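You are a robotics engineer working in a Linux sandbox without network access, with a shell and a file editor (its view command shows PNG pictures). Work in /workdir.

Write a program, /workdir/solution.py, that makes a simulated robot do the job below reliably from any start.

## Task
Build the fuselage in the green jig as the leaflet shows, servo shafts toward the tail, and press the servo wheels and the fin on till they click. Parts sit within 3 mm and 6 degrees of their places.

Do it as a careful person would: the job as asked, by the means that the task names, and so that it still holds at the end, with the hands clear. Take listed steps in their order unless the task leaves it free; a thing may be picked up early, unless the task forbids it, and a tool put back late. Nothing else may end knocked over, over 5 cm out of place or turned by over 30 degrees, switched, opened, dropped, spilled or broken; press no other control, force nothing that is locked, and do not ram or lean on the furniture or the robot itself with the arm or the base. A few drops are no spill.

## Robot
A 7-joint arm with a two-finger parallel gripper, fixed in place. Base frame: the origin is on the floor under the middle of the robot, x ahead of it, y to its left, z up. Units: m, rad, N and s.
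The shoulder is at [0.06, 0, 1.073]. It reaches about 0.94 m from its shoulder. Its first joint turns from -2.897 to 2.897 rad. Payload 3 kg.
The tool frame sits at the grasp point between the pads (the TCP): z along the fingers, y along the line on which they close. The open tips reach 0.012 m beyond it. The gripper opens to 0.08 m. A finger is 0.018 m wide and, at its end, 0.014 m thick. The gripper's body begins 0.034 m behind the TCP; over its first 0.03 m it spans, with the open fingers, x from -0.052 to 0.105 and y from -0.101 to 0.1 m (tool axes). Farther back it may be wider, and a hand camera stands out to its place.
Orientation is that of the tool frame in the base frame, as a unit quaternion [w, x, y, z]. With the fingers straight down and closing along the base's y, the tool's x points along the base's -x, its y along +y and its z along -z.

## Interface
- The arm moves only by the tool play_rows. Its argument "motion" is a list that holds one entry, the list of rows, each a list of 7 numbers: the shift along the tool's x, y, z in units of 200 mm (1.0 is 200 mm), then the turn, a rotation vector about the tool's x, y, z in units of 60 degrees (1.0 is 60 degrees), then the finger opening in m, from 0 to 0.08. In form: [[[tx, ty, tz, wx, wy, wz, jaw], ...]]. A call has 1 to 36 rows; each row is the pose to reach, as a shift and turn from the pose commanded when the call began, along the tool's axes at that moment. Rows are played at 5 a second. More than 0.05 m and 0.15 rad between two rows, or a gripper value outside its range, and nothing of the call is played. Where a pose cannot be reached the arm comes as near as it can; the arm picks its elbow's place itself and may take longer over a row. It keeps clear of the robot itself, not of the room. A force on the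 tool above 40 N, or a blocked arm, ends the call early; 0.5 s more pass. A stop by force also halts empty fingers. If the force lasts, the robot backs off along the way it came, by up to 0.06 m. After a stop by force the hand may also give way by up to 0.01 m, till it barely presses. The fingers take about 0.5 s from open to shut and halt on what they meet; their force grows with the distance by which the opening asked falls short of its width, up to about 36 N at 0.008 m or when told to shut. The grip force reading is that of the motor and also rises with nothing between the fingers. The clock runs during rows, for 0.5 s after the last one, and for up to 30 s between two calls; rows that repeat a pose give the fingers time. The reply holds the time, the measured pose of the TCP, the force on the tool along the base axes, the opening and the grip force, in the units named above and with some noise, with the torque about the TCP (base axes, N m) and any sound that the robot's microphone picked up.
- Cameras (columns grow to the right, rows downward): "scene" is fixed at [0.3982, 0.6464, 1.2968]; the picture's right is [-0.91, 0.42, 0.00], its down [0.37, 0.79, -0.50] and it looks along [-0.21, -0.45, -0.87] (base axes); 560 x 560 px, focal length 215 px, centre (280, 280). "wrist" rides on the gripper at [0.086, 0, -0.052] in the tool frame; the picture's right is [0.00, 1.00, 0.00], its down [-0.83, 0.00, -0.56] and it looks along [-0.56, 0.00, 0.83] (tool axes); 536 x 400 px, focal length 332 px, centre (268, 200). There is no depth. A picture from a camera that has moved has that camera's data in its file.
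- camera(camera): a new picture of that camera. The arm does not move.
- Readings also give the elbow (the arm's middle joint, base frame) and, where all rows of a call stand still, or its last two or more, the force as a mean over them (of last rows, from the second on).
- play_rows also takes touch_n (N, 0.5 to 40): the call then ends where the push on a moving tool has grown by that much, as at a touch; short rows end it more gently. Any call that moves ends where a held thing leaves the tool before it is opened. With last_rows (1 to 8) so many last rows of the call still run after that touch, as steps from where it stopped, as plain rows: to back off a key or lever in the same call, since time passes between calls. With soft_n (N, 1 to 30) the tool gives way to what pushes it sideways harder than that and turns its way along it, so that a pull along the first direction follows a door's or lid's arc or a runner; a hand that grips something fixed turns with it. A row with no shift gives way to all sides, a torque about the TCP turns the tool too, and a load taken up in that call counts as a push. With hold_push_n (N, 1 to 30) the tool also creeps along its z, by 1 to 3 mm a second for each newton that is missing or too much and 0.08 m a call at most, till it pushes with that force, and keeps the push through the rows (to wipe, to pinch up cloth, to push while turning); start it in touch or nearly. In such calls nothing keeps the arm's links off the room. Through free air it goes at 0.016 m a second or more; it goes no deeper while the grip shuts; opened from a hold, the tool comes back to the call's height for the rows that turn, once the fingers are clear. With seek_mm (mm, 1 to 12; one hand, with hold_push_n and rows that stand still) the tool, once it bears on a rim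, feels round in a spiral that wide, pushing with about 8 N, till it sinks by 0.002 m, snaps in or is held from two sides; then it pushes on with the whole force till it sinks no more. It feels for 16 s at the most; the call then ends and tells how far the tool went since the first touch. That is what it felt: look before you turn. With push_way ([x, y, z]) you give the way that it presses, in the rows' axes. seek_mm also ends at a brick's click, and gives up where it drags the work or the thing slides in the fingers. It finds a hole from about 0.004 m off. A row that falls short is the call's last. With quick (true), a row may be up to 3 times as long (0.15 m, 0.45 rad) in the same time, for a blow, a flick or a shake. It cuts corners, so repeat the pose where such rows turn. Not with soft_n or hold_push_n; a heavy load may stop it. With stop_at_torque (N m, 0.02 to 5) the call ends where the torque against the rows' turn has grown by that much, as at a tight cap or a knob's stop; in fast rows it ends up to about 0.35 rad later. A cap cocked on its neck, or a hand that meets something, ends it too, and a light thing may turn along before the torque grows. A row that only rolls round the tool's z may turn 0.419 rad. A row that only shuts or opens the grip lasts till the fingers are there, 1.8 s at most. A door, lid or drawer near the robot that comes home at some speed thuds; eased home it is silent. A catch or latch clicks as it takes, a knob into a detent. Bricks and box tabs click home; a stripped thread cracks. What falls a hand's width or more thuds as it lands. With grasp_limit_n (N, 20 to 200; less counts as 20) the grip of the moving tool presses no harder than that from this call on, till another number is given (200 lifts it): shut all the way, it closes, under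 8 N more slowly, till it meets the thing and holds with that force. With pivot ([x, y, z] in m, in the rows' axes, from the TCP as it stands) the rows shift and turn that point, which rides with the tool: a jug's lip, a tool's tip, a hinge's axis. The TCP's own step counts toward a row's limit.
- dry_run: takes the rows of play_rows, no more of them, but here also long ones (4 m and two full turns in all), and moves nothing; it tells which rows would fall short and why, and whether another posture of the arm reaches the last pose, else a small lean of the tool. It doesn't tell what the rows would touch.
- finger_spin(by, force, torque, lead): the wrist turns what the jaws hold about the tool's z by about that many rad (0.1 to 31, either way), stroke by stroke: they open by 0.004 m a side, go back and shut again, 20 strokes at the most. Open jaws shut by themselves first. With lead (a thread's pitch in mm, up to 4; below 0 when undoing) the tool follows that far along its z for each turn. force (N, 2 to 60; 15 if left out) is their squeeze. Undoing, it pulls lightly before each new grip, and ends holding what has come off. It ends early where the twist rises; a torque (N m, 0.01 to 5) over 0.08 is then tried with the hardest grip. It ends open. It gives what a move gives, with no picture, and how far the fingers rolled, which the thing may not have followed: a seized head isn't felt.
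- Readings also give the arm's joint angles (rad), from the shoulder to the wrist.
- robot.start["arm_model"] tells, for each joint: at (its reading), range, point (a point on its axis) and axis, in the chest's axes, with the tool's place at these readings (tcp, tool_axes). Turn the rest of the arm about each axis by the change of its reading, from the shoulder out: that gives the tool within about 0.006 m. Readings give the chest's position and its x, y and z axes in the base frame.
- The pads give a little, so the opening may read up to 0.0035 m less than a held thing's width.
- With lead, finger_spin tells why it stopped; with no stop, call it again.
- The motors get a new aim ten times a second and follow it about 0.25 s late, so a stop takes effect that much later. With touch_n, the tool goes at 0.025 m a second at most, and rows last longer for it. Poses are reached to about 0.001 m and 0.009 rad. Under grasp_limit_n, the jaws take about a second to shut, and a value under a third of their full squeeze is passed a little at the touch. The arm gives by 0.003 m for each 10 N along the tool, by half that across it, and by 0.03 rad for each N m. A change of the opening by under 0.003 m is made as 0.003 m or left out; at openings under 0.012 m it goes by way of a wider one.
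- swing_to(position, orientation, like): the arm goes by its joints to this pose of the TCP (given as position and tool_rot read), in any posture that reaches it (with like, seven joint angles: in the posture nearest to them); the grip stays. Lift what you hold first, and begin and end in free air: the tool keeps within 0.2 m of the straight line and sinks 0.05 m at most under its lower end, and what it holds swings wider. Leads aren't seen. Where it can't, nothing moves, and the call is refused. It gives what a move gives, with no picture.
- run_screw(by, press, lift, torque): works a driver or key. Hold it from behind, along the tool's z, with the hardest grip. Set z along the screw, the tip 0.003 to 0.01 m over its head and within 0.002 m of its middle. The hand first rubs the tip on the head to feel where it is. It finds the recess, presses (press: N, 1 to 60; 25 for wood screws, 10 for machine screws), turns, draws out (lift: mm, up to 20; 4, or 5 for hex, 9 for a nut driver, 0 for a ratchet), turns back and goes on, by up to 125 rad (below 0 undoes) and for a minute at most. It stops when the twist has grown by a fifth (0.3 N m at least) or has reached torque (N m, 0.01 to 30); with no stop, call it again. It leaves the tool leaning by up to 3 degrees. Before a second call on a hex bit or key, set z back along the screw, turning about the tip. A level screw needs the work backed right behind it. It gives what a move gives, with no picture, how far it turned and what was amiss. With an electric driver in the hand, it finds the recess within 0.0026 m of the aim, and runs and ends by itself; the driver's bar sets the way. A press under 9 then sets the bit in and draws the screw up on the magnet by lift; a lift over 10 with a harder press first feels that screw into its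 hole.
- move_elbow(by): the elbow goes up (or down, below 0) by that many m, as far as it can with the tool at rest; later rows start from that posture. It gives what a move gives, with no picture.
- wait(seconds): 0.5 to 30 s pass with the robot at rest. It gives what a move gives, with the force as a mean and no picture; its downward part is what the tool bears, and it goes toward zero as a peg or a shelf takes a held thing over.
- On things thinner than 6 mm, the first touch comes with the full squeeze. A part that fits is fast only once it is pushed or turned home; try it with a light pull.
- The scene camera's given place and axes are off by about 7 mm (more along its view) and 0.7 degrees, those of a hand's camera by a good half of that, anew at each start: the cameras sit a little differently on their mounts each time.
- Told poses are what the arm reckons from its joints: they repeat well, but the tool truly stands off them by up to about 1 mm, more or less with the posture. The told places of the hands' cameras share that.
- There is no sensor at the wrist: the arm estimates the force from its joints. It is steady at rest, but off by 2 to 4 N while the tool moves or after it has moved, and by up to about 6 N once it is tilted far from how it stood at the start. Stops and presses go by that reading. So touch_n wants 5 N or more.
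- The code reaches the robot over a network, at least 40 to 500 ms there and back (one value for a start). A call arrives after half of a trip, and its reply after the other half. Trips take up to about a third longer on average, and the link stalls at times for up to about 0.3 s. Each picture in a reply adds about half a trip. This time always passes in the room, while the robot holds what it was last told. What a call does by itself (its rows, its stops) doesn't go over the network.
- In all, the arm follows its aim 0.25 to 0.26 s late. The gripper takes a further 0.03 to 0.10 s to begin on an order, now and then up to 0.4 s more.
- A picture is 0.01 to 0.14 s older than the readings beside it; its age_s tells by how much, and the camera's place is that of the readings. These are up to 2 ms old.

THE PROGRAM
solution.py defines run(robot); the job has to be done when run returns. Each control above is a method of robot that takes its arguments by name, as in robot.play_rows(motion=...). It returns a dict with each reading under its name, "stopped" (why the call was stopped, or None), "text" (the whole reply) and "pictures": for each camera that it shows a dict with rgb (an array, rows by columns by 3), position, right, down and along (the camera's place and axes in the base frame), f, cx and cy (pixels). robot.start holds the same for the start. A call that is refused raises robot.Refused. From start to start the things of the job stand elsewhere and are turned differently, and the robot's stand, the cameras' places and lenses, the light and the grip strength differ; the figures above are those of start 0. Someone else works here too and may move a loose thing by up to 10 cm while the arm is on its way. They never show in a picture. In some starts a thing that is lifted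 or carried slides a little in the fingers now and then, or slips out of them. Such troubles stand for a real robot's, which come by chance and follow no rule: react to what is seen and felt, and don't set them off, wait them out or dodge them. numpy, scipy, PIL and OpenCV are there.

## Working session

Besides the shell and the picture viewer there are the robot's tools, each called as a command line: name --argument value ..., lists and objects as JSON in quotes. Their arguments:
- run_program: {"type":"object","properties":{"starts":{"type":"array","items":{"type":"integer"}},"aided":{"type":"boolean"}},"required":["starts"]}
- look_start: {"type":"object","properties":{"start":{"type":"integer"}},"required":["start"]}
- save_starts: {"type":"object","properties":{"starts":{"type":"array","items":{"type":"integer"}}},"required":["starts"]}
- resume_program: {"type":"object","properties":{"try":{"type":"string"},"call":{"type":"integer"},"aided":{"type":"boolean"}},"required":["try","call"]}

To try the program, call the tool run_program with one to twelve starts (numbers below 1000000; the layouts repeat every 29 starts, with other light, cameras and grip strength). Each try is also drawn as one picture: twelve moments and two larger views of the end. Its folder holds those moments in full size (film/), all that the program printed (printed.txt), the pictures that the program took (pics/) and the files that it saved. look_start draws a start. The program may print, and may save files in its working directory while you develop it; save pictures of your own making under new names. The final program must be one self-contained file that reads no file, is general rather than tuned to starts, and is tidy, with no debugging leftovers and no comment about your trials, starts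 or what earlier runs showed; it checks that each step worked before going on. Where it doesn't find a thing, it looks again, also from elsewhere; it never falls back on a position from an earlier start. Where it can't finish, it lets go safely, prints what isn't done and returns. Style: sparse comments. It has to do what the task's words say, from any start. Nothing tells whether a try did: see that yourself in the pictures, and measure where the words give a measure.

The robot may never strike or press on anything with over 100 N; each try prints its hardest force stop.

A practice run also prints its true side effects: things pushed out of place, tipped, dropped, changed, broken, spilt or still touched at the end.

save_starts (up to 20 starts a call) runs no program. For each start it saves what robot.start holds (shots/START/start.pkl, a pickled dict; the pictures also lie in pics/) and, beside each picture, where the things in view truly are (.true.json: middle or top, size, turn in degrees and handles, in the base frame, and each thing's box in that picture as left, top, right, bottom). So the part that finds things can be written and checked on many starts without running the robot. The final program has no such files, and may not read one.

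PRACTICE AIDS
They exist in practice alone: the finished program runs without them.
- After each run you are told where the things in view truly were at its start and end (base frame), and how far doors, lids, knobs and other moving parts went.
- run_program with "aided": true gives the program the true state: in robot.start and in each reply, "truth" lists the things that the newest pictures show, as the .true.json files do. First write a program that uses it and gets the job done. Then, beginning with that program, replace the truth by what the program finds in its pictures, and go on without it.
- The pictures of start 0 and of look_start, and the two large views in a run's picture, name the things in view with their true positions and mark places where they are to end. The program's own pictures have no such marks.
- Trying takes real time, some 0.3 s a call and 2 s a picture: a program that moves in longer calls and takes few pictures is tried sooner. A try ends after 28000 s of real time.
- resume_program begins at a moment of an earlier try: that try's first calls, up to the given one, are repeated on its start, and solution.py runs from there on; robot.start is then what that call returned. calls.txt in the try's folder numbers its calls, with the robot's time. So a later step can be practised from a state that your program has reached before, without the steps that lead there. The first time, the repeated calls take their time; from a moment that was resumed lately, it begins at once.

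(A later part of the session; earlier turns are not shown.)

```bash
cd /workdir && cat src/d_jig.py src/e_arm.py
```

```text
# ---------------------------------------------------------------- finding the jig

TABLE_HEIGHT = 740.0


def spot_jig(views):
    """The jig's rough pose in the base frame and how well its colours match, from 0 to 1."""
    cell, half = 6, 170
    axis = np.arange(-half, half + 1) * cell
    ground = np.dstack([*np.meshgrid(axis, axis), np.full((len(axis),) * 2, TABLE_HEIGHT + 14)])
    tones, seen = np.zeros(ground.shape[:2] + (2,), np.float32), np.zeros(ground.shape[:2], np.float32)
    for view in views:
        pixels = view.project(ground)
        r, g, b = sample(view.smooth, pixels).transpose(2, 0, 1)
        tone = np.dstack([(g - r) / (g + r + 25) / 0.13, (r - b) / (r + b + 25) / 0.18])
        tones += np.clip(tone, 0, 1) * view.inside(pixels)[..., None]
        seen += view.inside(pixels)
    tones /= np.maximum(seen, 1)[..., None]
    x, y = np.meshgrid(axis[half - 80:half + 81] + 235, axis[half - 80:half + 81])

    def within(x0, x1, y0, y1):
        return ((x > x0) & (x < x1) & (y > y0) & (y < y1)).astype(np.float32)

    plate, floor, board = within(-30, 500, -52, 52), within(4, 266, -28, 28), within(535, 665, -185, 150)
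    green = plate - floor - 0.6 * (within(-60, 530, -80, 80) - plate + floor)
    warm = 0.6 * floor - 0.3 * (plate - floor) + 0.2 * (board - within(400, 530, 55, 200))
    best = (-1, None)
    for yaw in np.arange(0, 360, 2.5):
        spin = cv2.getRotationMatrix2D((80, 80), -yaw, 1)
        match = sum(cv2.filter2D(np.ascontiguousarray(tones[..., k]), -1, cv2.warpAffine(mask, spin, mask.shape))
                    for k, mask in enumerate((green, warm)))
        if match.max() > best[0]:
            best = match.max(), pose(ground.reshape(-1, 3)[match.argmax()]) @ turn(EZ, yaw) @ shift(-235, 0, -14)
    return best[1], best[0] / (green.clip(0).sum() + warm.clip(0).sum())


def calibrate(shots, jig_pose, mount, hand):
    """Solves for the jig's pose and the camera's seat on the hand from (tool pose, picture) shots."""
    def views_with(step):
        back, seat = inv(nudged(jig_pose, step[:6])), nudged(mount, step[6:])
        return [back @ tool @ seat for tool, _ in shots]

    def misfits(step):
        parts = [root @ difference(seen, inv(camera)) for (seen, root), camera in zip(found, views_with(step))]
        damped = [part / (1 + part @ part / 12) ** 0.25 for part in parts]
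        return np.concatenate([*damped, step * np.sqrt(np.diag(stiffness(20, 3)))[[*range(6)] * 2]])

    step = np.zeros(12)
    for reaches in ((22, 12, 6), (10, 5, 3), (4, 2.5)):
        found, scores = [], []
        for (_, picture), camera in zip(shots, views_with(step)):
            view = View(picture, camera, hand)
            fit = Fit(FIXTURES, np.eye(4), [view], prior=camera_prior(camera, reaches[0] / 2, reaches[0] / 15),
                      reaches=reaches)
            spread = np.linalg.inv(fit.information + 1e-6 * np.eye(6)) + np.linalg.inv(camera_prior(camera, 0.5, 0.08))
            found.append((inv(camera) @ fit.pose, np.linalg.cholesky(np.linalg.inv(spread)).T))
            scores.append(fit.score)
        step = least_squares(misfits, step, x_scale=[1, 1, 1, 0.003, 0.003, 0.003] * 2).x
    return nudged(jig_pose, step[:6]), nudged(mount, step[6:]), np.median(scores)


def spot_leaflet(views):
    """The leaflet's pose, from the print in its lower cells and from the cells' frames."""
    def in_cells(spots, columns=range(5), rows=(0, 1)):
        return [(80.5 * i - 201.3 + u, 0, 88.2 * j + 11.2 + v) for i in columns for j in rows for u, v in spots]

    frame = [(u, v) for u in range(5, 80, 10) for v in (0, 88.2)] + [(u, v) for u in (0, 80.5) for v in range(5, 88, 10)]
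    beside = np.clip(frame, 3, (77.5, 85.2))
    ink = (in_cells([(5, 78), (70, 80), (40, 40)], rows=[1]) + in_cells([(5, 78), (70, 80), (40, 42)], range(3), [0])
           + in_cells([(18, 50), (40, 43), (65, 33)], [3], [0]) + in_cells([(12, 38), (40, 38), (72, 38)], [4], [0]))
    blank = (in_cells([(30, 79), (10, 60), (70, 60)], rows=[1]) + in_cells([(35, 75), (10, 52), (68, 46)], range(3), [0])
             + in_cells([(8, 74), (70, 72), (25, 15)], [3], [0]) + in_cells([(20, 58), (60, 60), (35, 15)], [4], [0]))

    def matcher(dark, light, size, most, blur):
        points, signs = np.array(dark + light), np.repeat([1, -1], len(dark))
        spots = [cv2.morphologyEx(np.log(view.smooth.min(2) + 10), cv2.MORPH_BLACKHAT, np.ones((size, size))) for view in views]
        spots = [cv2.GaussianBlur(np.minimum(spot, most), (0, 0), blur) for spot in spots]

        def match(trials):
            placed = place_all(leaning(trials), points)
            pixels = (view.project(placed) for view in views)
            return sum(sample(spot, at) * view.inside(at) for view, spot, at in zip(views, spots, pixels)) @ signs
        return match

    def leaning(trials):
        return np.array([shift(x, y) @ turn(EZ, yaw) for x, y, yaw in trials]) @ LEAFLET_LEAN

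    drawings, frames = matcher(ink, blank, 31, 0.4, 4), matcher(in_cells(frame), in_cells(beside), 5, 0.12, 1)
    trials = np.array(list(itertools.product(range(40, 380, 8), range(120, 330, 6), range(-18, 19, 3))), float)
    steps = np.array(list(itertools.product(range(-4, 5), repeat=3)))
    trials = trials[drawings(trials).argmax()] + steps * (2, 2, 0.7)
    trials = trials[frames(trials).argmax()] + steps * (0.5, 0.5, 0.15)
    return leaning(trials)[frames(trials).argmax()]


def camera_prior(camera, mm, degrees):
    """How well the fixtures' pose is known when the camera's is known this well."""
    return tool_prior(inv(camera), mm, degrees)


# ---------------------------------------------------------------- the arm

class Trouble(Exception):
    """A step did not work; the caller looks again and retries."""


class Kinematics:
    """The arm's joints, for choosing poses that it reaches with ease."""

    def __init__(self, start):
        model = start['arm_model']
        chest = pose(np.array(start['chest position']) * 1000, np.array(start['chest axes']).T)
        self.rest = np.array(model['at'])
        self.limits = np.array(model['range']).T
        self.point = apply(chest, np.array(model['point']) * 1000)
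        self.axis = unit(np.array(model['axis']) @ chest[:3, :3].T)
        self.tool = chest @ pose(np.array(model['tcp']) * 1000, np.array(model['tool_axes']).T)

    def forward(self, q):
        """Tool poses and Jacobians (m, rad) for rows of joint angles."""
        R, p = np.tile(np.eye(3), (len(q), 1, 1)), np.zeros((len(q), 3))
        axes, points = [], []
        for axis, point, angle in zip(self.axis, self.point, (q - self.rest).T):
            axes.append(R @ axis)
            points.append(R @ point + p)
            R = R @ Rotation.from_rotvec(angle[:, None] * axis).as_matrix()
            p = points[-1] - R @ point
        T = np.tile(np.eye(4), (len(q), 1, 1))
        T[:, :3, :3], T[:, :3, 3] = R @ self.tool[:3, :3], R @ self.tool[:3, 3] + p
        axes, levers = np.stack(axes, 1), T[:, None, :3, 3] - np.stack(points, 1)
        return T, np.concatenate([np.cross(axes, levers / 1000), axes], 2).transpose(0, 2, 1)

    def solve(self, goals):
        """Elbow-up joint angles for each pose, and how strained they are (inf: out of reach)."""
        goals = np.array(goals)
        wrist = goals[:, :3, 3] - 200 * goals[:, :3, 2] - self.point[0]
        q = np.tile([0, 0.3, 0, 1.9, 0, 0.9, 0], (len(goals), 1))
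        q[:, 0] = np.arctan2(wrist[:, 1], wrist[:, 0])
        middle = self.limits[:, 6].mean()
        roll = q[:, 0] - np.arctan2(-goals[:, 0, 1], goals[:, 1, 1])
        q[:, 6] = (roll - middle + math.pi) % (2 * math.pi) - math.pi + middle
        for step in range(24):
            T, J = self.forward(q)
            twist = Rotation.from_matrix(goals[:, :3, :3] @ T[:, :3, :3].transpose(0, 2, 1)).as_rotvec()
            error = np.c_[(goals[:, :3, 3] - T[:, :3, 3]) / 1000, twist]
            inverse = J.transpose(0, 2, 1) @ np.linalg.inv(J @ J.transpose(0, 2, 1) + 3e-4 * np.eye(6))
            ease = -q * np.array([0, 0, 0.5, 0, 0.15, 0, 0]) * (step < 18)
            change = ease + (inverse @ (error[..., None] - J @ ease[..., None]))[..., 0]
            q += change / np.maximum(1, np.abs(change).max(1, keepdims=True) / 0.5)
            q[:, 3] = np.maximum(q[:, 3], 0.55)
        room = np.minimum(q - self.limits[0], self.limits[1] - q).min(1)
        strain = (4 * np.maximum(0.3 - room, 0) + 2 * np.maximum(1.0 - q[:, 3], 0) + 5 * np.maximum(q[:, 3] - 2.8, 0)
                  + 2 * np.maximum(0.3 - q[:, 5], 0) + np.maximum(np.abs(q[:, 4]) - 0.7, 0))
        reached = (np.abs(error[:, :3]).max(1) < 0.001) & (np.abs(twist).max(1) < 0.004) & (room > 0.05)
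        return q, np.where(reached & (np.abs(q[:, 2]) < 0.7) & (np.abs(q[:, 4]) < 1.5), strain, np.inf)


class Arm:
    """The robot's controls, in mm and with poses in the base frame."""

    def __init__(self, robot):
        self.robot = robot
        self.kinematics = Kinematics(robot.start)
        self.snaps = 0
        self.read(robot.start)
        self.aim, self.jaw = self.pose, min(self.width, 80.0)

    def read(self, reply):
        w, x, y, z = reply['tool_rot']
        self.pose = pose(np.array(reply['position']) * 1000, Rotation.from_quat([x, y, z, w]).as_matrix())
        self.joints = np.array(reply['joint angles'])
        self.force = np.array(reply['wrist_force'])
        self.width = reply['width'] * 1000
        self.stopped = reply['stopped']
        self.snaps += any(word in str(reply.get('heard')) for word in ('snap', 'click'))

    def rows(self, poses):
        steps = [difference(self.aim, T) for T in poses]
        return [[*map(float, s[:3] / 200), *map(float, s[3:] / (60 * DEG)), self.jaw / 1000] for s in steps]

    def play(self, poses, **options):
        self.read(self.robot.play_rows(motion=[self.rows(poses)], **options))
        self.follow_aim(self.pose if 'hold_push_n' in options else poses[-1])

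    def follow_aim(self, aim):
        """Rows count from the commanded pose, about which the arm comes to rest with some play."""
        lost = self.stopped or (np.array(apart(aim, self.pose)) > (1.4, 0.6)).any()
        self.aim = self.pose if lost else nudged(aim, 0.15 * difference(aim, self.pose))

    def reaches(self, poses):
        picks = np.unique(np.linspace(0, len(poses) - 1, 30).round().astype(int))
        try:
            return 'would fall short' not in self.robot.dry_run(motion=[self.rows([poses[i] for i in picks])])['text']
        except self.robot.Refused:
            return False

    def follow(self, path, pace=40, **options):
        """Moves through the poses, with up to pace mm a row. Tells whether nothing stopped it."""
        path = list(path)
        while path:
            rows, here = [], self.aim
            while path and len(rows) < 34 and apart(self.aim, here)[1] < 140:
                step = difference(here, path[0])
                n = math.ceil(max(np.linalg.norm(step[:3]) / pace, np.linalg.norm(step[3:]) / min(0.13, pace / 200), 1e-6))
                here = nudged(here, step / n)
                rows.append(here)
                if n == 1:
                    path.pop(0)
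            self.play(rows + rows[-1:] * (not options), **options)
            if self.stopped:
                return False
        return True

    def set_jaw(self, mm, **options):
        self.jaw = float(np.clip(mm, 0, 80))
        self.play([self.aim] * 3, **options)

    def rest(self, seconds=0.5):
        self.read(self.robot.wait(seconds=seconds))

    def swing(self, goal, joints):
        x, y, z, w = map(float, Rotation.from_matrix(goal[:3, :3]).as_quat())
        self.read(self.robot.swing_to(position=list(map(float, goal[:3, 3] / 1000)), orientation=[w, x, y, z],
                                      like=list(map(float, joints))))
        self.follow_aim(goal)

    def picture(self, camera='wrist'):
        return self.robot.camera(camera=camera)['pictures'][camera]


def camera_pose(picture):
    axes = np.array([picture['right'], picture['down'], picture['along']]).T
    return pose(np.array(picture['position']) * 1000, Rotation.from_matrix(axes).as_matrix())


# ---------------------------------------------------------------- the hand

DOWN = pose(axes=np.diag([1.0, -1.0, -1.0]))
TIP = 12.0
CRUISE = 75


def finger(sign):
    pad = rect(0, 14, -9, 10.5)
    shank = [(9, -9), (14, -9), (26, -25), (26, -37), (13, -37), (13, -20)]
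    return Shape([Prism('hand', 'x', -9.5, 9.5, np.multiply(pad, (sign, 1))),
                  Prism('hand', 'x', -10.5, 10.5, np.multiply(shank, (sign, 1)))], 8)


FINGERS = {sign: finger(sign) for sign in (-1, 1)}
PALM = Shape([box('hand', -24, 24, -102, 102, -70, -35), box('hand', -33, 33, -103, 103, -105, -70),
              box('hand', -53, -24, -19, 19, -75, -43), box('hand', 72, 100, -17, 17, -85, -44),
              box('hand', 24, 111, -17, 17, -100, -57), post('hand', 0, 0, 55, -140, -105, 10),
              post('hand', 0, 0, 95, -260, -140, 12)], 9)
FINGER_SKIN = Shape([box('hand', -9, 9, 0, 14, -9, TIP), box('hand', -10, 10, 6, 20, -17, -9),
                     box('hand', -10.5, 10.5, 10, 26, -35, -17)], 3).cloud


def finger_points(jaw):
    one = FINGER_SKIN + (0, jaw / 2, 0)
    return np.vstack([one, one * (1, -1, 1)])


def off_walls(poses, points, margin):
    """Per pose: whether the points keep this far from the walls behind the table."""
    placed = place_all(poses, points)
    return (placed[..., 0].min(1) > TABLE.low[0] + margin) & (placed[..., 1].max(1) < TABLE.high[1] - margin)


class Room:
    """Heights of things on the table, for keeping the hand clear of them."""

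    def __init__(self, clouds):
        points = np.vstack(clouds)
        self.corner = np.floor(points[:, :2].min(0)) - 40
        self.cells = (points[:, :2].max(0) + 40 - self.corner).astype(int)
        heights = np.zeros(self.cells, np.float32)
        np.maximum.at(heights, self.index(points), points[:, 2].astype(np.float32))
        self.widened = {0: heights}

    def index(self, points):
        cell = np.clip((points[..., :2] - self.corner + 0.5).astype(int), 0, self.cells - 1)
        return cell[..., 0], cell[..., 1]

    def height(self, points, margin):
        if margin not in self.widened:
            self.widened[margin] = cv2.dilate(self.widened[0], np.ones((2 * margin + 1,) * 2, np.uint8))
        return self.widened[margin][self.index(points)]

    def gap(self, poses, points, margin, floor=0):
        """Per pose: how far the points stay above all that is within the margin of them."""
        gaps = [np.zeros(0)]
        for k in range(0, len(poses), 500):
            placed = place_all(poses[k:k + 500], points)
            gaps.append((placed[..., 2] - np.maximum(self.height(placed, margin), floor)).min(1))
        return np.concatenate(gaps)

    def clear(self, poses, points):
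        """Per pose: whether the points are in free air, where the arm may move fast."""
        return (self.gap(poses, points, 15, CRUISE) > 12) & off_walls(poses, points, 8)

    def hidden(self, points, eyes):
        """Per eye: the share of its points that lie behind something."""
        shares = np.zeros((len(eyes), points.shape[-2]), bool)
        for part_way in np.linspace(0.04, 0.8, 70):
            sight = points + part_way * (eyes[:, None] - points)
            shares |= sight[..., 2] < self.height(sight, 2)
        return shares.mean(1)
```

```bash
cd /workdir && cat src/g_bench.py
```

```text
# ---------------------------------------------------------------- moving and looking

# target x and y, distance, azimuth from the robot's side, tilt
SURVEY = [(235, 0, 430, 0, 10), (0, -110, 340, -35, 25), (-40, 110, 380, 20, 15), (200, 150, 380, -20, 25),
          (230, -120, 330, 50, 8), (450, -100, 330, -55, 35), (600, -110, 330, 10, 5), (600, 120, 360, -25, 30),
          (430, 190, 380, 10, 20), (520, 0, 330, 60, 35), (150, 0, 330, 0, 45)]
REVIEW = [(70, 0, 240, -40, 35), (135, 0, 250, 0, 0), (200, 0, 230, 0, 35), (220, 0, 230, 60, 20), (440, 0, 250, -30, 35), (235, 0, 430, 0, 10)]
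LEAFLET_GROUND = np.array([(x, y, min(270, (y - 170) * 1.8)) for x in range(-120, 500, 6) for y in range(170, 430, 6)])


def camera_toward(target, distance, azimuth, tilt):
    axes = turn(EZ, azimuth) @ turn(EY, tilt) @ pose(axes=np.array([-EY, -EX, -EZ]).T)
    return pose(target) @ axes @ shift(z=-distance)


def paths(start, goal, yaw, count=40):
    """Ways from one pose to another, straight and bowed, that turn about the vertical by roughly the yaw."""
    spin = math.atan2(goal[1, 1], goal[0, 1]) - math.atan2(start[1, 1], start[0, 1])
    spin += 2 * math.pi * round((yaw - spin) / (2 * math.pi))
    tilt = rotvec(start[:3, :3].T @ rotation(-spin * EZ) @ goal[:3, :3])
    s = np.linspace(0, 1, count)[:, None]
    bows = [np.zeros(3), *(size * turn(EZ, a)[:3, 0] for size in (60, 140) for a in range(0, 360, 60))]
    for bow, (first, last) in itertools.product(bows, ((0, 1), (0, 0.55), (0.45, 1))):
        share = np.clip((s - first) / (last - first), 0, 1)
        path = np.tile(np.eye(4), (count, 1, 1))
        path[:, :3, :3] = (Rotation.from_rotvec(share * spin * EZ).as_matrix() @ start[:3, :3]
                           @ Rotation.from_rotvec(share * tilt).as_matrix())
        path[:, :3, 3] = start[:3, 3] + s * (goal - start)[:3, 3] + np.sin(math.pi * s) * bow
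        yield path


class Bench:
    """What is known of the table, and the hand's moves over it, in the jig's frame."""

    def __init__(self, robot):
        self.arm = Arm(robot)
        self.parts = kit()
        pictures = robot.start['pictures']
        self.mount = inv(self.arm.pose) @ camera_pose(pictures['wrist'])
        self.jig, _ = spot_jig([View(p, camera_pose(p)) for p in pictures.values()])
        self.drift = np.eye(4)
        self.leaflet = None
        self.failures, self.setbacks = [], 0
        self.held = self.hold = self.grasped = self.held_width = self.taken = None

    @property
    def tool(self):
        return self.drift @ inv(self.jig) @ self.arm.pose

    def told(self, T):
        """A pose as the arm has to be given it."""
        return self.jig @ inv(self.drift) @ T

    def known(self, *without):
        return [p for p in self.parts if p.pose is not None and p is not self.held and p not in without]

    def loose_bodies(self, *without):
        return [(LEAFLET, self.leaflet)] * (self.leaflet is not None) + [(p.shape, p.pose) for p in self.known(*without)]

    def bodies(self, *without):
        return [(FIXTURES, np.eye(4)), *self.loose_bodies(*without)]

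    def room(self, *without, built=0):
        """The room as it is, or as it will be once so many parts are in their places."""
        due = [p for p in self.parts[:built] if not p.placed]
        clouds = [apply(T, shape.cloud) for shape, T in self.bodies(*without, *due)] + [p.cloud(p.goal) for p in due]
        return Room(clouds + [LEAFLET_GROUND] * (self.leaflet is None))

    def effort(self, tools):
        """How hard the arm finds each pose and the air above it. Poses like ones that have failed cost more."""
        solve = self.arm.kinematics.solve
        q, effort = solve(self.told(tools))
        folded = np.isfinite(effort) & (q[:, 3] > 2.6)
        if folded.any():
            effort[folded] = np.maximum(effort[folded], solve(self.told(shift(z=100) @ tools[folded]))[1])
        for failed in self.failures:
            offset = np.abs(tools - failed)
            effort += 1.5 * ((offset[:, :3, 3].max(1) < 15) & (offset[:, :3, :3].max((1, 2)) < 0.3))
        return effort

    def outline(self):
        """Points on the hand and on what it holds, in the tool's frame."""
        held = [self.held.cloud(self.hold)[::4]] if self.held else []
        return np.vstack([PALM.cloud[::2], finger_points(self.arm.width)[::6], *held])

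    def glide(self, goal, touch=10, pace=40):
        """A straight move that ends at a touch. Tells whether it got there."""
        done = self.arm.follow([self.told(goal)], pace, touch_n=touch)
        self.mind_grip()
        return done

    def mind_grip(self):
        if self.held and self.arm.width < max(self.held_width - 3, 0.5):
            part, self.held = self.held, None
            part.pose = self.tool @ self.hold
            part.pose[2, 3] -= max(self.room(part).gap([part.pose], part.shape.cloud, 0)[0], 0)
            raise Trouble(f'the {part.name} slipped out of the fingers')

    def rise(self, height):
        if height > 0 and not self.glide(shift(z=height) @ self.tool, 20):
            raise Trouble(f'the hand is caught: {self.arm.stopped}')

    def travel(self, goal):
        """Goes to a pose through free air, by way of the table's middle if there is no nearer way."""
        if self.held and self.skim(goal) or self.cross(goal):
            return
        for T in (self.tool, goal):
            self.cross(pose((235, -20, 260), T[:3, :3]))
            if self.cross(goal):
                return
        raise Trouble('no free way for the arm')

    def skim(self, goal):
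        """Carries the held part low, so that it has not far to fall. Tells whether there was such a way."""
        room, solve, load = self.room(), self.arm.kinematics.solve, self.held.cloud(self.hold)[::5]
        points, change = self.outline(), solve(self.told(goal)[None])[0][0] - self.arm.joints
        ways = []
        for path in paths(self.tool, goal, change[0] - change[6]):
            steps = np.linalg.norm(np.diff(place_all(path, load[::40]), axis=0), axis=2).max(1)
            spans = np.abs(np.subtract.outer(*[np.r_[0, steps.cumsum()]] * 2))
            need = np.maximum(22 - room.gap(path, load, 12), 14 - room.gap(path, PALM.cloud[::2], 15))
            need = np.maximum(need, 14 - room.gap(path, finger_points(self.arm.width)[::6], 12))
            ends = path[[0, -1], 2, 3]
            path[:, 2, 3] = (path[:, 2, 3] + need - np.maximum(spans - 8, 0)).max(1)
            path[:, 2, 3] = np.maximum(path[:, 2, 3], (ends - spans[:, [0, -1]]).max(1))
            middles = place_all(path, load.mean(0)[None])[:, 0]
            brink = np.maximum(90 - np.minimum(middles[:, :2] - TABLE.low[:2], TABLE.high[:2] - middles[:, :2]).min(1), 0)
            if off_walls(path, points, 8).all():
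                ways.append((steps @ (40 + middles[1:, 2] + 2 * brink[1:]), path))
        for _, path in sorted(ways, key=lambda way: way[0])[:12]:
            q, strain = solve(self.told(path))
            path = self.told(np.array([*path, goal]))
            if np.isfinite(strain).all() and np.abs(np.diff(q, axis=0)).max() < 0.5 and self.arm.reaches(path):
                path = dev_drop(self, path)  # dev
                done = self.arm.follow(path, touch_n=15)
                self.mind_grip()
                if not done:
                    raise Trouble(f'the {self.held.name} met something on its way')
                return True
        log('no low way')  # dev
        return False

    def cross(self, goal):
        """Goes up, across by the joints, and down. Tells whether there was such a way."""
        room, points, kinematics = self.room(), self.outline(), self.arm.kinematics
        lifts = np.r_[0, 12, 24, 36:400:24]

        def above(T):
            poses = np.array([shift(z=h) @ T for h in lifts])
            q, strain = kinematics.solve(self.told(poses))
            return poses, q, np.flatnonzero(room.clear(poses, points) & np.isfinite(strain))

        def free(q0, q1):
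            steps = np.linspace(q0, q1, 2 + int(np.abs(q1 - q0).max() / 0.03))
            return room.clear(inv(self.told(np.eye(4))) @ kinematics.forward(steps)[0][1:], points).all()

        ends, q_ends, good_ends = above(goal)
        for rises in range(4):
            _, q_starts, good_starts = above(self.tool)
            q_starts[0] = self.arm.joints
            pairs = sorted(itertools.product({0, *good_starts}, good_ends), key=lambda pair: (rises and pair[0] > 0, sum(pair)))
            up, down = next(((i, j) for i, j in pairs if free(q_starts[i], q_ends[j])), (None, None))
            if not up:
                break
            self.rise(lifts[up] + 4 * (rises + 1))
        if up == 0:
            self.swing(self.told(ends[down]), q_ends[down])
            if down and not self.glide(goal):
                raise Trouble(f'something is in the way: {self.arm.stopped}')
        return up == 0

    def swing(self, goal, joints, splits=2):
        try:
            self.arm.swing(goal, joints)
        except self.arm.robot.Refused as refusal:
            log('refused', refusal)  # dev
            if not splits:
                raise Trouble('the arm cannot get there') from refusal
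            halfway = (self.arm.joints + joints) / 2
            self.swing(self.arm.kinematics.forward(halfway[None])[0][0], halfway, splits - 1)
            self.swing(goal, joints, splits - 1)
        self.mind_grip()
        if self.arm.stopped:
            raise Trouble(f'the swing was stopped: {self.arm.stopped}')

    def aim_camera(self, marks, distance, azimuth, tilt, *without):
        """Brings the camera to a clear view of some points, about as asked. Returns the azimuth taken."""
        target = (marks.min(0) + marks.max(0)) / 2
        toward = apply(inv(self.jig), self.arm.kinematics.point[0]) - target
        home = math.atan2(toward[1], toward[0]) / DEG
        changes = np.array(list(itertools.product((0, 40, 100), range(-105, 106, 15), (-20, -10, 0, 10, 25))))
        cameras = np.array([camera_toward(target, *(change + (distance, home + azimuth, tilt))) for change in changes])
        tools = cameras @ inv(self.mount)
        cost = (np.abs(changes) @ (1 / 100, 1 / 70, 1 / 25) + 3 * self.room(*without).hidden(marks, cameras[:, :3, 3])
                + self.effort(tools))
        cost[~self.room().clear(shift(z=-1) @ tools, self.outline())] = np.inf
        if not np.isfinite(cost.min()):
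            raise Trouble('no place to look from')
        self.travel(tools[cost.argmin()])
        return azimuth + changes[cost.argmin(), 1]

    def fingers(self):
        return [(FINGERS[sign], inv(self.mount) @ shift(y=sign * self.arm.width / 2)) for sign in (-1, 1)]

    def shoot(self):
        self.arm.rest()
        return self.arm.pose, self.arm.picture()

    def register(self, tool, picture):
        """The view, with its camera set right by the fixtures that it shows."""
        camera = inv(self.jig) @ tool @ self.mount
        view = View(picture, camera, self.fingers())
        held = [(self.held.shape, camera @ inv(self.mount) @ self.hold)] if self.held else []
        fit = Fit(FIXTURES, np.eye(4), [view], self.loose_bodies() + held, camera_prior(camera, 0.7, 0.12), (6, 4, 2.5))
        self.drift = inv(fit.pose)
        view.camera = self.drift @ camera
        log('drift', difference(camera, view.camera), fit.score, fit.samples)  # dev
        return view

    def look(self):
        return self.register(*self.shoot())

    def clues(self, views, *without):
        return [Clues(view, self.loose_bodies(*without)) for view in views]

    def tour(self, stations, turned=0):
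        shots = []
        for x, y, distance, azimuth, tilt in stations:
            try:
                self.aim_camera(np.array([[x, y, 25.0]]), distance - 20, azimuth + turned, tilt)
                shots.append(self.shoot())
            except Trouble as trouble:
                log('tour', trouble)  # dev
                continue
        return shots

    def find_jig(self):
        """Finds the jig and the camera's true seat, and returns views of the whole table."""
        self.arm.set_jaw(80)
        self.rise(330 - self.tool[2, 3])
        for turned in (0, 40, -40):
            shots = self.tour(SURVEY[:1], turned)
            views = [View(picture, camera_pose(picture)) for _, picture in shots]
            self.jig, _ = spot_jig([View(p, camera_pose(p)) for p in [self.arm.picture('scene')] * bool(turned)] + views)
            shots += self.tour(SURVEY[1:], turned)
            jig, mount, score = calibrate(shots, self.jig, self.mount, self.fingers())
            log('calibrated', score, difference(self.mount, mount))  # dev
            if score > 0.4:
                self.jig, self.mount = jig, mount
                return [self.register(*shot) for shot in shots]
        raise Trouble('the jig was not found')

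    def take_stock(self, views):
        """Finds the leaflet and every part that is not in its place yet."""
        self.leaflet = spot_leaflet(views)
        clues = self.clues(views, *[p for p in self.parts if not p.placed])
        wanted = sorted([p for p in self.parts if not p.placed], key=lambda p: SEARCH_ORDER.index(p.name))
        last_seen = [p.home if p.pose is None else p.pose for p in wanted]
        for part in wanted:
            part.pose = None
        for part, hint in zip(wanted, last_seen):
            if self.find(part, clues, hint):
                for clue in clues:
                    clue.add([(part.shape, part.pose)])

    def find(self, part, clues, hint=None, sure=0.7):
        """Looks for a part where it is expected, then all over the views."""
        others, room, best = self.bodies(part), self.room(part), None
        if hint is not None:
            best = settle(part.shape, [hint], clues, others, room)
        if best is None or best.quality < sure:
            best = search(part.shape, clues, others, room, [] if best is None else [best.pose])
        log('find', part.name, best.pose, best.edges, best.colours)  # dev
        if best.found:
            part.pose = part.tidy(best.pose)
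            if part.labelled and label_upright(part.shape, part.pose, [c.view for c in clues], others) < -0.12 * part.pose[2, 2]:
                part.pose = part.tidy(part.pose @ turn(EY, 180))
            part.prior = adjoint(inv(best.pose) @ part.pose).T @ best.prior @ adjoint(inv(best.pose) @ part.pose)
        return best.found

    def inspect(self, part):
        """Measures a part from two near views, which it returns. Looks farther afield if it is gone."""
        for effort in range(5):
            if part.pose is not None:
                before, views, azimuth = part.pose, [], (-35, -75, 45, 5, 85)[(effort + self.setbacks) % 5]
                for tilt in (35, 0 if part.threaded() else 22):
                    azimuth = self.aim_camera(part.marks(before), 160 + 0.35 * part.size, azimuth, tilt, part)
                    azimuth += 70 if azimuth < 0 else -70
                    views.append(self.look())
                found = self.find(part, self.clues(views, part), before, 0.7 if part.size > 70 else np.inf)
                note('inspect', self, views, part)  # dev
                moved = np.linalg.norm(apply(part.pose, part.shape.middle) - apply(before, part.shape.middle))
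                if found and moved < 25:
                    return views
                if found:
                    continue
                x, y, _ = apply(before, part.shape.middle)
                views = [self.register(*shot) for shot in self.tour([(x, y, 340, a, 20) for a in (-70, 0, 70)])]
                if effort < 2 and self.find(part, self.clues(views, part)):
                    continue
            self.take_stock([self.register(*shot) for shot in self.tour(SURVEY, 30 * effort * (-1) ** effort)])
        raise Trouble(f'the {part.name} was not found')
```

```bash
cd /workdir && cat src/h_plan.py src/z_dev.py
```

```text
# ---------------------------------------------------------------- planning a move

Hold = collections.namedtuple('Hold', 'grip twin cost opening rough')
Plan = collections.namedtuple('Plan', 'hold target opening cost')
REGRIP = 2.0
SLANTS = [(np.eye(4), 0)] + [(turn(axis, sign * angle), price) for angle, price in ((8, 0.5), (15, 1.2))
                             for axis in (EX, EY) for sign in (-1, 1)]


def upward(tool):
    """The direction nearest to straight up that runs along the pads."""
    return unit(EZ - tool[2, 1] * tool[:3, 1])


def grounded(part, attitude):
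    """The part in this attitude, on the table at the origin."""
    return shift(*-apply(attitude, part.shape.middle)[:2], -part.cloud(attitude)[:, 2].min()) @ attitude


def tightness(room, part, poses, tools, widths):
    """For each of a part's poses and each tool on it: how tight it is there (inf: no room), and the opening.

    The poses differ in place and heading only.
    """
    own, first, placed = Room([part.cloud(poses[0])]), poses[0] @ tools, poses[:, None] @ tools
    lean = np.arccos(np.clip(-first[:, 2, 2], -1, 1)) / DEG
    fine = (lean < 62) & (np.abs(first[:, 2, 1]) < 0.7)
    fine[fine] = own.gap(first[fine], PALM.corners, 4) > 2
    fine[fine] = own.gap(first[fine], PALM.cloud, 4) > 2
    fine = np.tile(fine, (len(poses), 1))
    for points in (PALM.corners, PALM.cloud):
        fine[fine] = room.gap(placed[fine], points, 4) > 2
    costs, openings = np.full(fine.shape, np.inf), np.zeros(fine.shape)
    below = np.zeros(fine.shape)
    for width in set(widths[fine.any(0)]):
        rest = fine & (widths == width)
        below[rest] = room.gap(placed[rest], finger_points(width), 0)
        rest &= below > 0.1
        for play, margin, price in ((7, 4, 0), (11, 2, 0.2), (7, 1, 0.4), (4.5, 1, 0.6), (3, 1, 1.2), (21, 2, 0.5)):
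            opening = np.clip(width + 2 * play, 12, 80)
            free = rest.any(0)
            free[free] = own.gap(first[free], finger_points(opening - 3), 0) > 0
            fits = rest & free
            fits[fits] = room.gap(placed[fits], finger_points(opening), margin) > 0.1
            costs[fits], openings[fits] = price, opening
            rest &= ~fits
    return costs + (lean / 35) ** 2 + 0.4 * (below < 2), openings


class Planner:
    """Finds grips for one part among all else that is on the bench."""

    def __init__(self, bench, part, *ignored, built=0):
        self.bench, self.part = bench, part
        self.room = bench.room(part, *ignored, built=built)
        self.later = bench.room(part, *ignored, built=bench.parts.index(part))

    def rate(self, poses, grips, twin=np.eye(4), room=None):
        """For the part at each pose and each grip on it: how awkward it is (inf: impossible), and the opening."""
        bench, room, poses = self.bench, room or self.room, np.asarray(poses)
        tools = twin @ np.array([g.tool for g in grips])
        costs, openings = tightness(room, self.part, poses, tools, np.array([g.width for g in grips]))
        fine = np.isfinite(costs)
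        if fine.any():
            hands = (poses[:, None] @ tools)[fine]
            marks = place_all(poses, self.part.marks(np.eye(4)))[np.nonzero(fine)[0]]
            costs[fine] += (bench.effort(hands) + room.hidden(marks, (hands @ bench.mount)[:, :3, 3] + 25 * EZ)
                            + np.where(off_walls(hands, PALM.corners, 16), 0, np.inf))
        return costs, openings

    def holds(self, grips, axis=EZ, skew=0):
        """The ways to take the part from where it lies.

        With a skew the pads meet it at that angle and turn it roughly square as they shut.
        """
        part = self.part
        spin, found = turn(axis @ part.pose[:3, :3], skew), []
        for twin in part.twins if grips else ():
            pads = place_all(twin @ np.array([g.tool for g in grips]), 5 * EZ[None])[:, 0]
            twins = np.tile(spin @ twin, (len(grips), 1, 1))
            twins[:, :3, 3] += pads - pads @ spin[:3, :3].T
            (costs,), (openings,) = self.rate([part.pose], grips, twins)
            if skew and axis[2]:
                costs[self.room.gap(part.pose @ twins, part.shape.cloud[::7], 0) < -1.5] = np.inf
            found += [Hold(grip, T, cost + grip.cost + (skew / 22) ** 2 + bool(skew), opening, bool(skew))
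                      for grip, T, cost, opening in zip(grips, twins, costs, openings) if np.isfinite(cost)]
        return found

    def all_holds(self):
        part = self.part
        holds = self.holds(part.grips)
        if min((hold.cost for hold in holds), default=np.inf) < 3:
            return holds
        if part.size < 90 and part.axis is None:
            holds += [hold for skew in (-40, -28, -15, 15, 28, 40) for hold in self.holds(part.grips, EZ, skew)]
        for k in (0, 1) if part.name in BOXY else ():
            slope = math.asin(np.clip(part.pose[2, k], -1, 1)) / DEG
            if 3 < abs(slope) < 25:
                across = [grip for grip in part.grips if abs(grip.tool[k, 1]) > 0.9]
                holds += self.holds(across, unit(np.cross(EZ, part.pose[:3, k])), slope)
        return holds

    def best(self, holds, targets, onward=0.0):
        """The cheapest plan with one of these holds and one of these targets."""
        if not len(holds) or not len(targets):
            return None
        costs, openings = self.rate(targets, [hold.grip for hold in holds])
        costs = costs + [hold.cost for hold in holds] + np.reshape(onward, (-1, 1))
        i, j = np.unravel_index(costs.argmin(), costs.shape)
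        return Plan(holds[j], targets[i], openings[i, j], costs[i, j]) if np.isfinite(costs[i, j]) else None

    def final_costs(self, room=None):
        """Per grip: the cost of putting the part in its place with it."""
        barred = [0 if self.part.way(g) is not None else np.inf for g in self.part.grips]
        return self.rate([self.part.goal], self.part.grips, room=room)[0][0] + barred

    def direct(self):
        grips = [g for g, cost in zip(self.part.grips, self.final_costs()) if np.isfinite(cost)]
        return self.best(self.holds(grips), [self.part.goal])

    def home_is_free(self):
        part = self.part
        loose = Room([other.cloud() for other in self.bench.known(part)])
        if part.home is None or part is not self.bench.held and max(apart(part.pose, part.home)) < 5:
            return False
        return loose.gap([part.home], part.shape.cloud, 3)[0] > 0

    def outlook(self):
        """Works back from the goal over a bare table.

        Gives the ways to lay the part down, as (pose let go, pose at rest, cost per grip from there on),
        and per grip the cost of the rest of the way once it is held.
        """
        part, bare = self.part, Room([np.zeros((1, 3))])
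        tools, widths = np.array([g.tool for g in part.grips]), np.array([g.width for g in part.grips])
        prices = np.array([g.cost for g in part.grips])

        def cost(T):
            return tightness(bare, part, T[None], tools, widths)[0][0]

        rests = [grounded(part, face) for face in part.faces]
        taking = [np.min([cost(T @ twin) for twin in part.twins], 0) + prices for T in rests]
        slants = SLANTS if len(part.faces) > 2 else SLANTS[:1]
        laying = [(T, k, cost(T) + price) for k, face in enumerate(part.faces) for slant, price in slants
                  for T in [grounded(part, slant @ face)]]
        final = self.final_costs(self.later)
        if self.home_is_free():
            racked = self.rate([part.home], part.grips)[0][0]
            final = np.minimum(final, racked + REGRIP + (racked + prices + final).min())
        ahead = final
        for _ in range(3):
            worth = [REGRIP + (costs + ahead).min() for costs in taking]
            ahead = np.min([final, *(costs + worth[k] for _, k, costs in laying)], 0)
        return [(T, rests[k], costs + worth[k]) for T, k, costs in laying], ahead

    def onward(self, poses, ahead, most=16):
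        """Per pose at rest: the cost of taking the part from there to its goal when its turn comes."""
        part, bare, costs = self.part, Room([np.zeros((1, 3))]), []
        grips = [g for g, cost in zip(part.grips, ahead) if np.isfinite(cost)]
        rest = np.array([g.cost for g in grips]) + ahead[np.isfinite(ahead)]
        for twin in part.twins[:4] if grips else ():
            free = tightness(bare, part, poses[:1] @ twin, np.array([g.tool for g in grips]), np.array([g.width for g in grips]))
            picks = varied(grips, free[0][0] + rest, most if len(poses) > 1 else 200)
            if picks:
                costs.append((self.rate(poses, [grips[k] for k in picks], twin, self.later)[0] + rest[picks]).min(1))
        return REGRIP + np.min(costs or [np.full(len(poses), np.inf)], 0)

    def spots(self, lying, tools, count=60):
        """Places on bare table for the part as it lies at the origin, where one of the tools fits; the best first."""
        footprint = self.part.cloud(lying)[::len(self.part.shape.cloud) // 100] * (1, 1, 0)
        places = np.array([shift(x, y) for x in range(-170, 680, 15) for y in range(-230, 330, 15)])
        places = (places[:, None] @ np.array([turn(EZ, yaw) for yaw in range(0, 360, 30)])).reshape(-1, 4, 4)
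        for points in (footprint[::12], footprint):
            spread = place_all(places, points)[..., :2]
            on_table = ((spread > TABLE.low[:2] + 30) & (spread < TABLE.high[:2] - 30)).all((1, 2))
            places = places[on_table & (self.room.gap(places, points, 8) >= 0)]
        hands = (places[:, None] @ lying @ tools).reshape(-1, 4, 4)
        fits = (self.room.gap(hands, PALM.corners, 4) > 2) & off_walls(hands, PALM.corners, 16)
        places = places[fits.reshape(len(places), len(tools)).any(1)]
        reach = np.linalg.norm(self.bench.told(places)[:, :2, 3] - self.bench.arm.kinematics.point[0, :2], axis=1)
        cost = ((reach - 550) / 200) ** 2 + sum(self.room.gap(places, footprint, margin) < 0 for margin in (16, 30))
        due = next(p for p in self.bench.parts if not p.placed)
        if due is not self.part and due.pose is not None:
            cost += 3 * (np.linalg.norm(places[:, :2, 3] - due.pose[:2, 3], axis=1) < 130 + self.part.size / 2)
        picks = np.argsort(cost + RANDOM.random(len(places)))[:count]
        return places[picks], cost[picks] / 3

    def parking(self, holds):
        """The best plan that lays the part in its rack or on free ground, so that it can be taken on from there."""
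        part, plans = self.part, []
        layings, ahead = self.outlook()
        if self.home_is_free():
            plans.append(self.best(holds, [part.home], self.onward(part.home[None], ahead)))
        index = [part.grips.index(hold.grip) for hold in holds]
        taking = np.array([hold.cost for hold in holds])
        layings = sorted([(T, rest, taking + costs[index]) for T, rest, costs in layings], key=lambda way: min(way[2], default=0))
        for T, rest, costs in layings[:4]:
            mine = [holds[k] for k in varied([hold.grip for hold in holds], costs, 16)]
            if mine and costs.min() < min((plan.cost for plan in filter(None, plans)), default=np.inf) - 1:
                places, crowding = self.spots(T, np.array([hold.grip.tool for hold in mine[:6]]))
                if len(places):
                    slant = apart(pose(axes=T[:3, :3]), pose(axes=rest[:3, :3]))[1] / 13
                    plans.append(self.best(mine, places @ T, self.onward(places @ rest, ahead) + crowding + slant))
        return min(filter(None, plans), key=lambda plan: plan.cost, default=None)

    def staging(self):
        return self.parking(self.all_holds())


def varied(grips, costs, most):
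    """The indices of the cheapest grips that are not much alike."""
    picks = []
    for k in np.argsort(costs)[:np.isfinite(costs).sum()]:
        tool = grips[k].tool
        if all(np.abs(tool - grips[j].tool)[:3, 3].max() > 8 or np.abs(tool - grips[j].tool)[:3, :3].max() > 0.12 for j in picks):
            picks.append(k)
        if len(picks) == most:
            break
    return picks
import os, pickle, time, glob, traceback
_ST = {'robot': None, 'pics': 0, 't0': time.time(), 'on': False}
def _fmt(a):
    if isinstance(a, np.ndarray) and a.shape == (4, 4):
        return '(%.1f %.1f %.1f|%.1f %.1f %.1f)' % (*a[:3, 3], *Rotation.from_matrix(a[:3, :3]).as_euler('ZYX', degrees=True))
    if isinstance(a, np.ndarray) and a.shape == (6,):
        return '[%.1f %.1f %.1f|%.1f %.1f %.1f]' % (*a[:3], *a[3:] / DEG)
    if isinstance(a, np.ndarray): return str(a.round(1).tolist())
    if isinstance(a, (float, np.floating)): return '%.2f' % a
    if isinstance(a, tuple): return '(' + ' '.join(map(_fmt, a)) + ')'
    return str(a).replace('\n', ' / ')
def log(*a):
    if _ST['on']:
        with open('log.txt', 'a') as f: f.write('%d %s\n' % (_ST['robot'].calls, ' '.join(map(_fmt, a))))
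def note(label, bench, views, part):
    if not _ST['on']: return
    rec = dict(label=label, call=_ST['robot'].calls, part=bench.parts.index(part), leaflet=bench.leaflet, mount=bench.mount, jig=bench.jig,
               poses=[p.pose for p in bench.parts], hold=bench.hold if bench.held else None, grasped=getattr(bench, 'grasped', None), tool=bench.tool,
               views=[(cv2.imencode('.png', v.rgb)[1], v.f, v.centre, v.camera, [T for s, T in v.hand]) for v in views])
    with open('notes.pkl', 'ab') as f: pickle.dump(rec, f)
class _Spy:
    def __init__(s, robot): s.r, s.calls, s.start, s.Refused, s.clock, s.truth = robot, 0, robot.start, robot.Refused, 0, None
    def __getattr__(s, name):
        def call(**k):
            s.calls += 1
            r = getattr(s.r, name)(**k); s.clock = r.get('clock', s.clock)
            if r.get('truth') is not None:
                s.truth = r['truth']
                with open('truth.pkl', 'ab') as f: pickle.dump((s.calls, r['truth']), f)
            why = (r.get('stopped') or '').split(':', 1)[-1].split(';')[0].strip()
            why = 'TOUCH' if 'as much as was asked' in why else why[:70]
            if why or r.get('heard'): log('!!', name, why, r.get('heard') or '')
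            return r
        return call
def checkpoint(b, part):
    b.arm.rest()
    r = _ST['robot']
    log('=====', b.parts.index(part), part.name, 'clock', r.clock, 'cpu', time.process_time(), 'real', time.time() - _ST['t0'])
    st = dict(calls=r.calls, clock=r.clock, pos=b.arm.pose, kin=dict(b.arm.kinematics.__dict__), jaw=b.arm.jaw,
              bench={k: getattr(b, k) for k in ('mount', 'jig', 'drift', 'leaflet')}, parts=[(p.pose, p.placed) for p in b.parts], clicked=[p.clicked for p in b.parts])
    pickle.dump(st, open('state%04d.pkl' % r.calls, 'wb'))
    if os.path.exists('/workdir/STOP') and eval(open('/workdir/STOP').read(), dict(i=b.parts.index(part), c=r.calls)): raise _Stop
_RNG = np.random.default_rng(os.getpid())
def dev_drop(b, path):
    if not os.path.exists('/workdir/DROP') or not _ST['on']: return path
    i = b.parts.index(b.held); n = _ST.setdefault('drops', {}).get(i, 0)
    if _RNG.random() >= eval(open('/workdir/DROP').read(), dict(i=i, n=n)): return path
    _ST['drops'][i] = n + 1
    k = int(_RNG.random() ** 1.5 * (len(path) - 1)) + 1
    b.arm.follow(path[:k], touch_n=15); b.mind_grip()
    log('DROP', b.held.name, b.tool @ b.hold, 'from', b.held.cloud(b.tool @ b.hold)[:, 2].min())
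    b.arm.set_jaw(b.arm.width + 5); b.arm.rest(); b.arm.set_jaw(0); b.mind_grip()
    return path[k:]
class _Stop(BaseException): pass
def restore(robot):
    spy = _ST['robot'] = _Spy(robot); _ST['on'] = True
    if robot.start.get('clock', 0) < 1: return Builder(spy)
    for f in sorted(glob.glob('/workdir/runs/*/state*.pkl'))[::-1]:
        st = pickle.load(open(f, 'rb'))
        if abs(st['clock'] - robot.start['clock']) < 1.0 and np.abs(st['pos'][:3, 3] - np.array(robot.start['position']) * 1000).max() < 0.35: break
    else: raise RuntimeError('no state')
    b = Builder.__new__(Builder); b.arm = Arm.__new__(Arm); b.arm.robot = spy; spy.calls = st['calls']
    b.arm.kinematics = Kinematics.__new__(Kinematics); b.arm.kinematics.__dict__.update(st['kin']); b.arm.snaps = 0; b.arm.read(robot.start); b.arm.jaw = st['jaw']; b.arm.aim = b.arm.pose
    b.__dict__.update(st['bench']); b.parts = kit(); b.held = b.hold = None; b.failures, b.setbacks = [], 0
    for p, (T, placed) in zip(b.parts, st['parts']): p.pose, p.placed = T, placed
    for p, c in zip(b.parts, st.get('clicked', [p.placed for p in b.parts])): p.clicked = c
    return b
def dev_build(b):
    if b.leaflet is None: b.take_stock(b.find_jig())
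    try: m = b.build(); log('RESULT', [p.name for p in m]); print('RESULT', [p.name for p in m])
    except _Stop: pass
    return True
```

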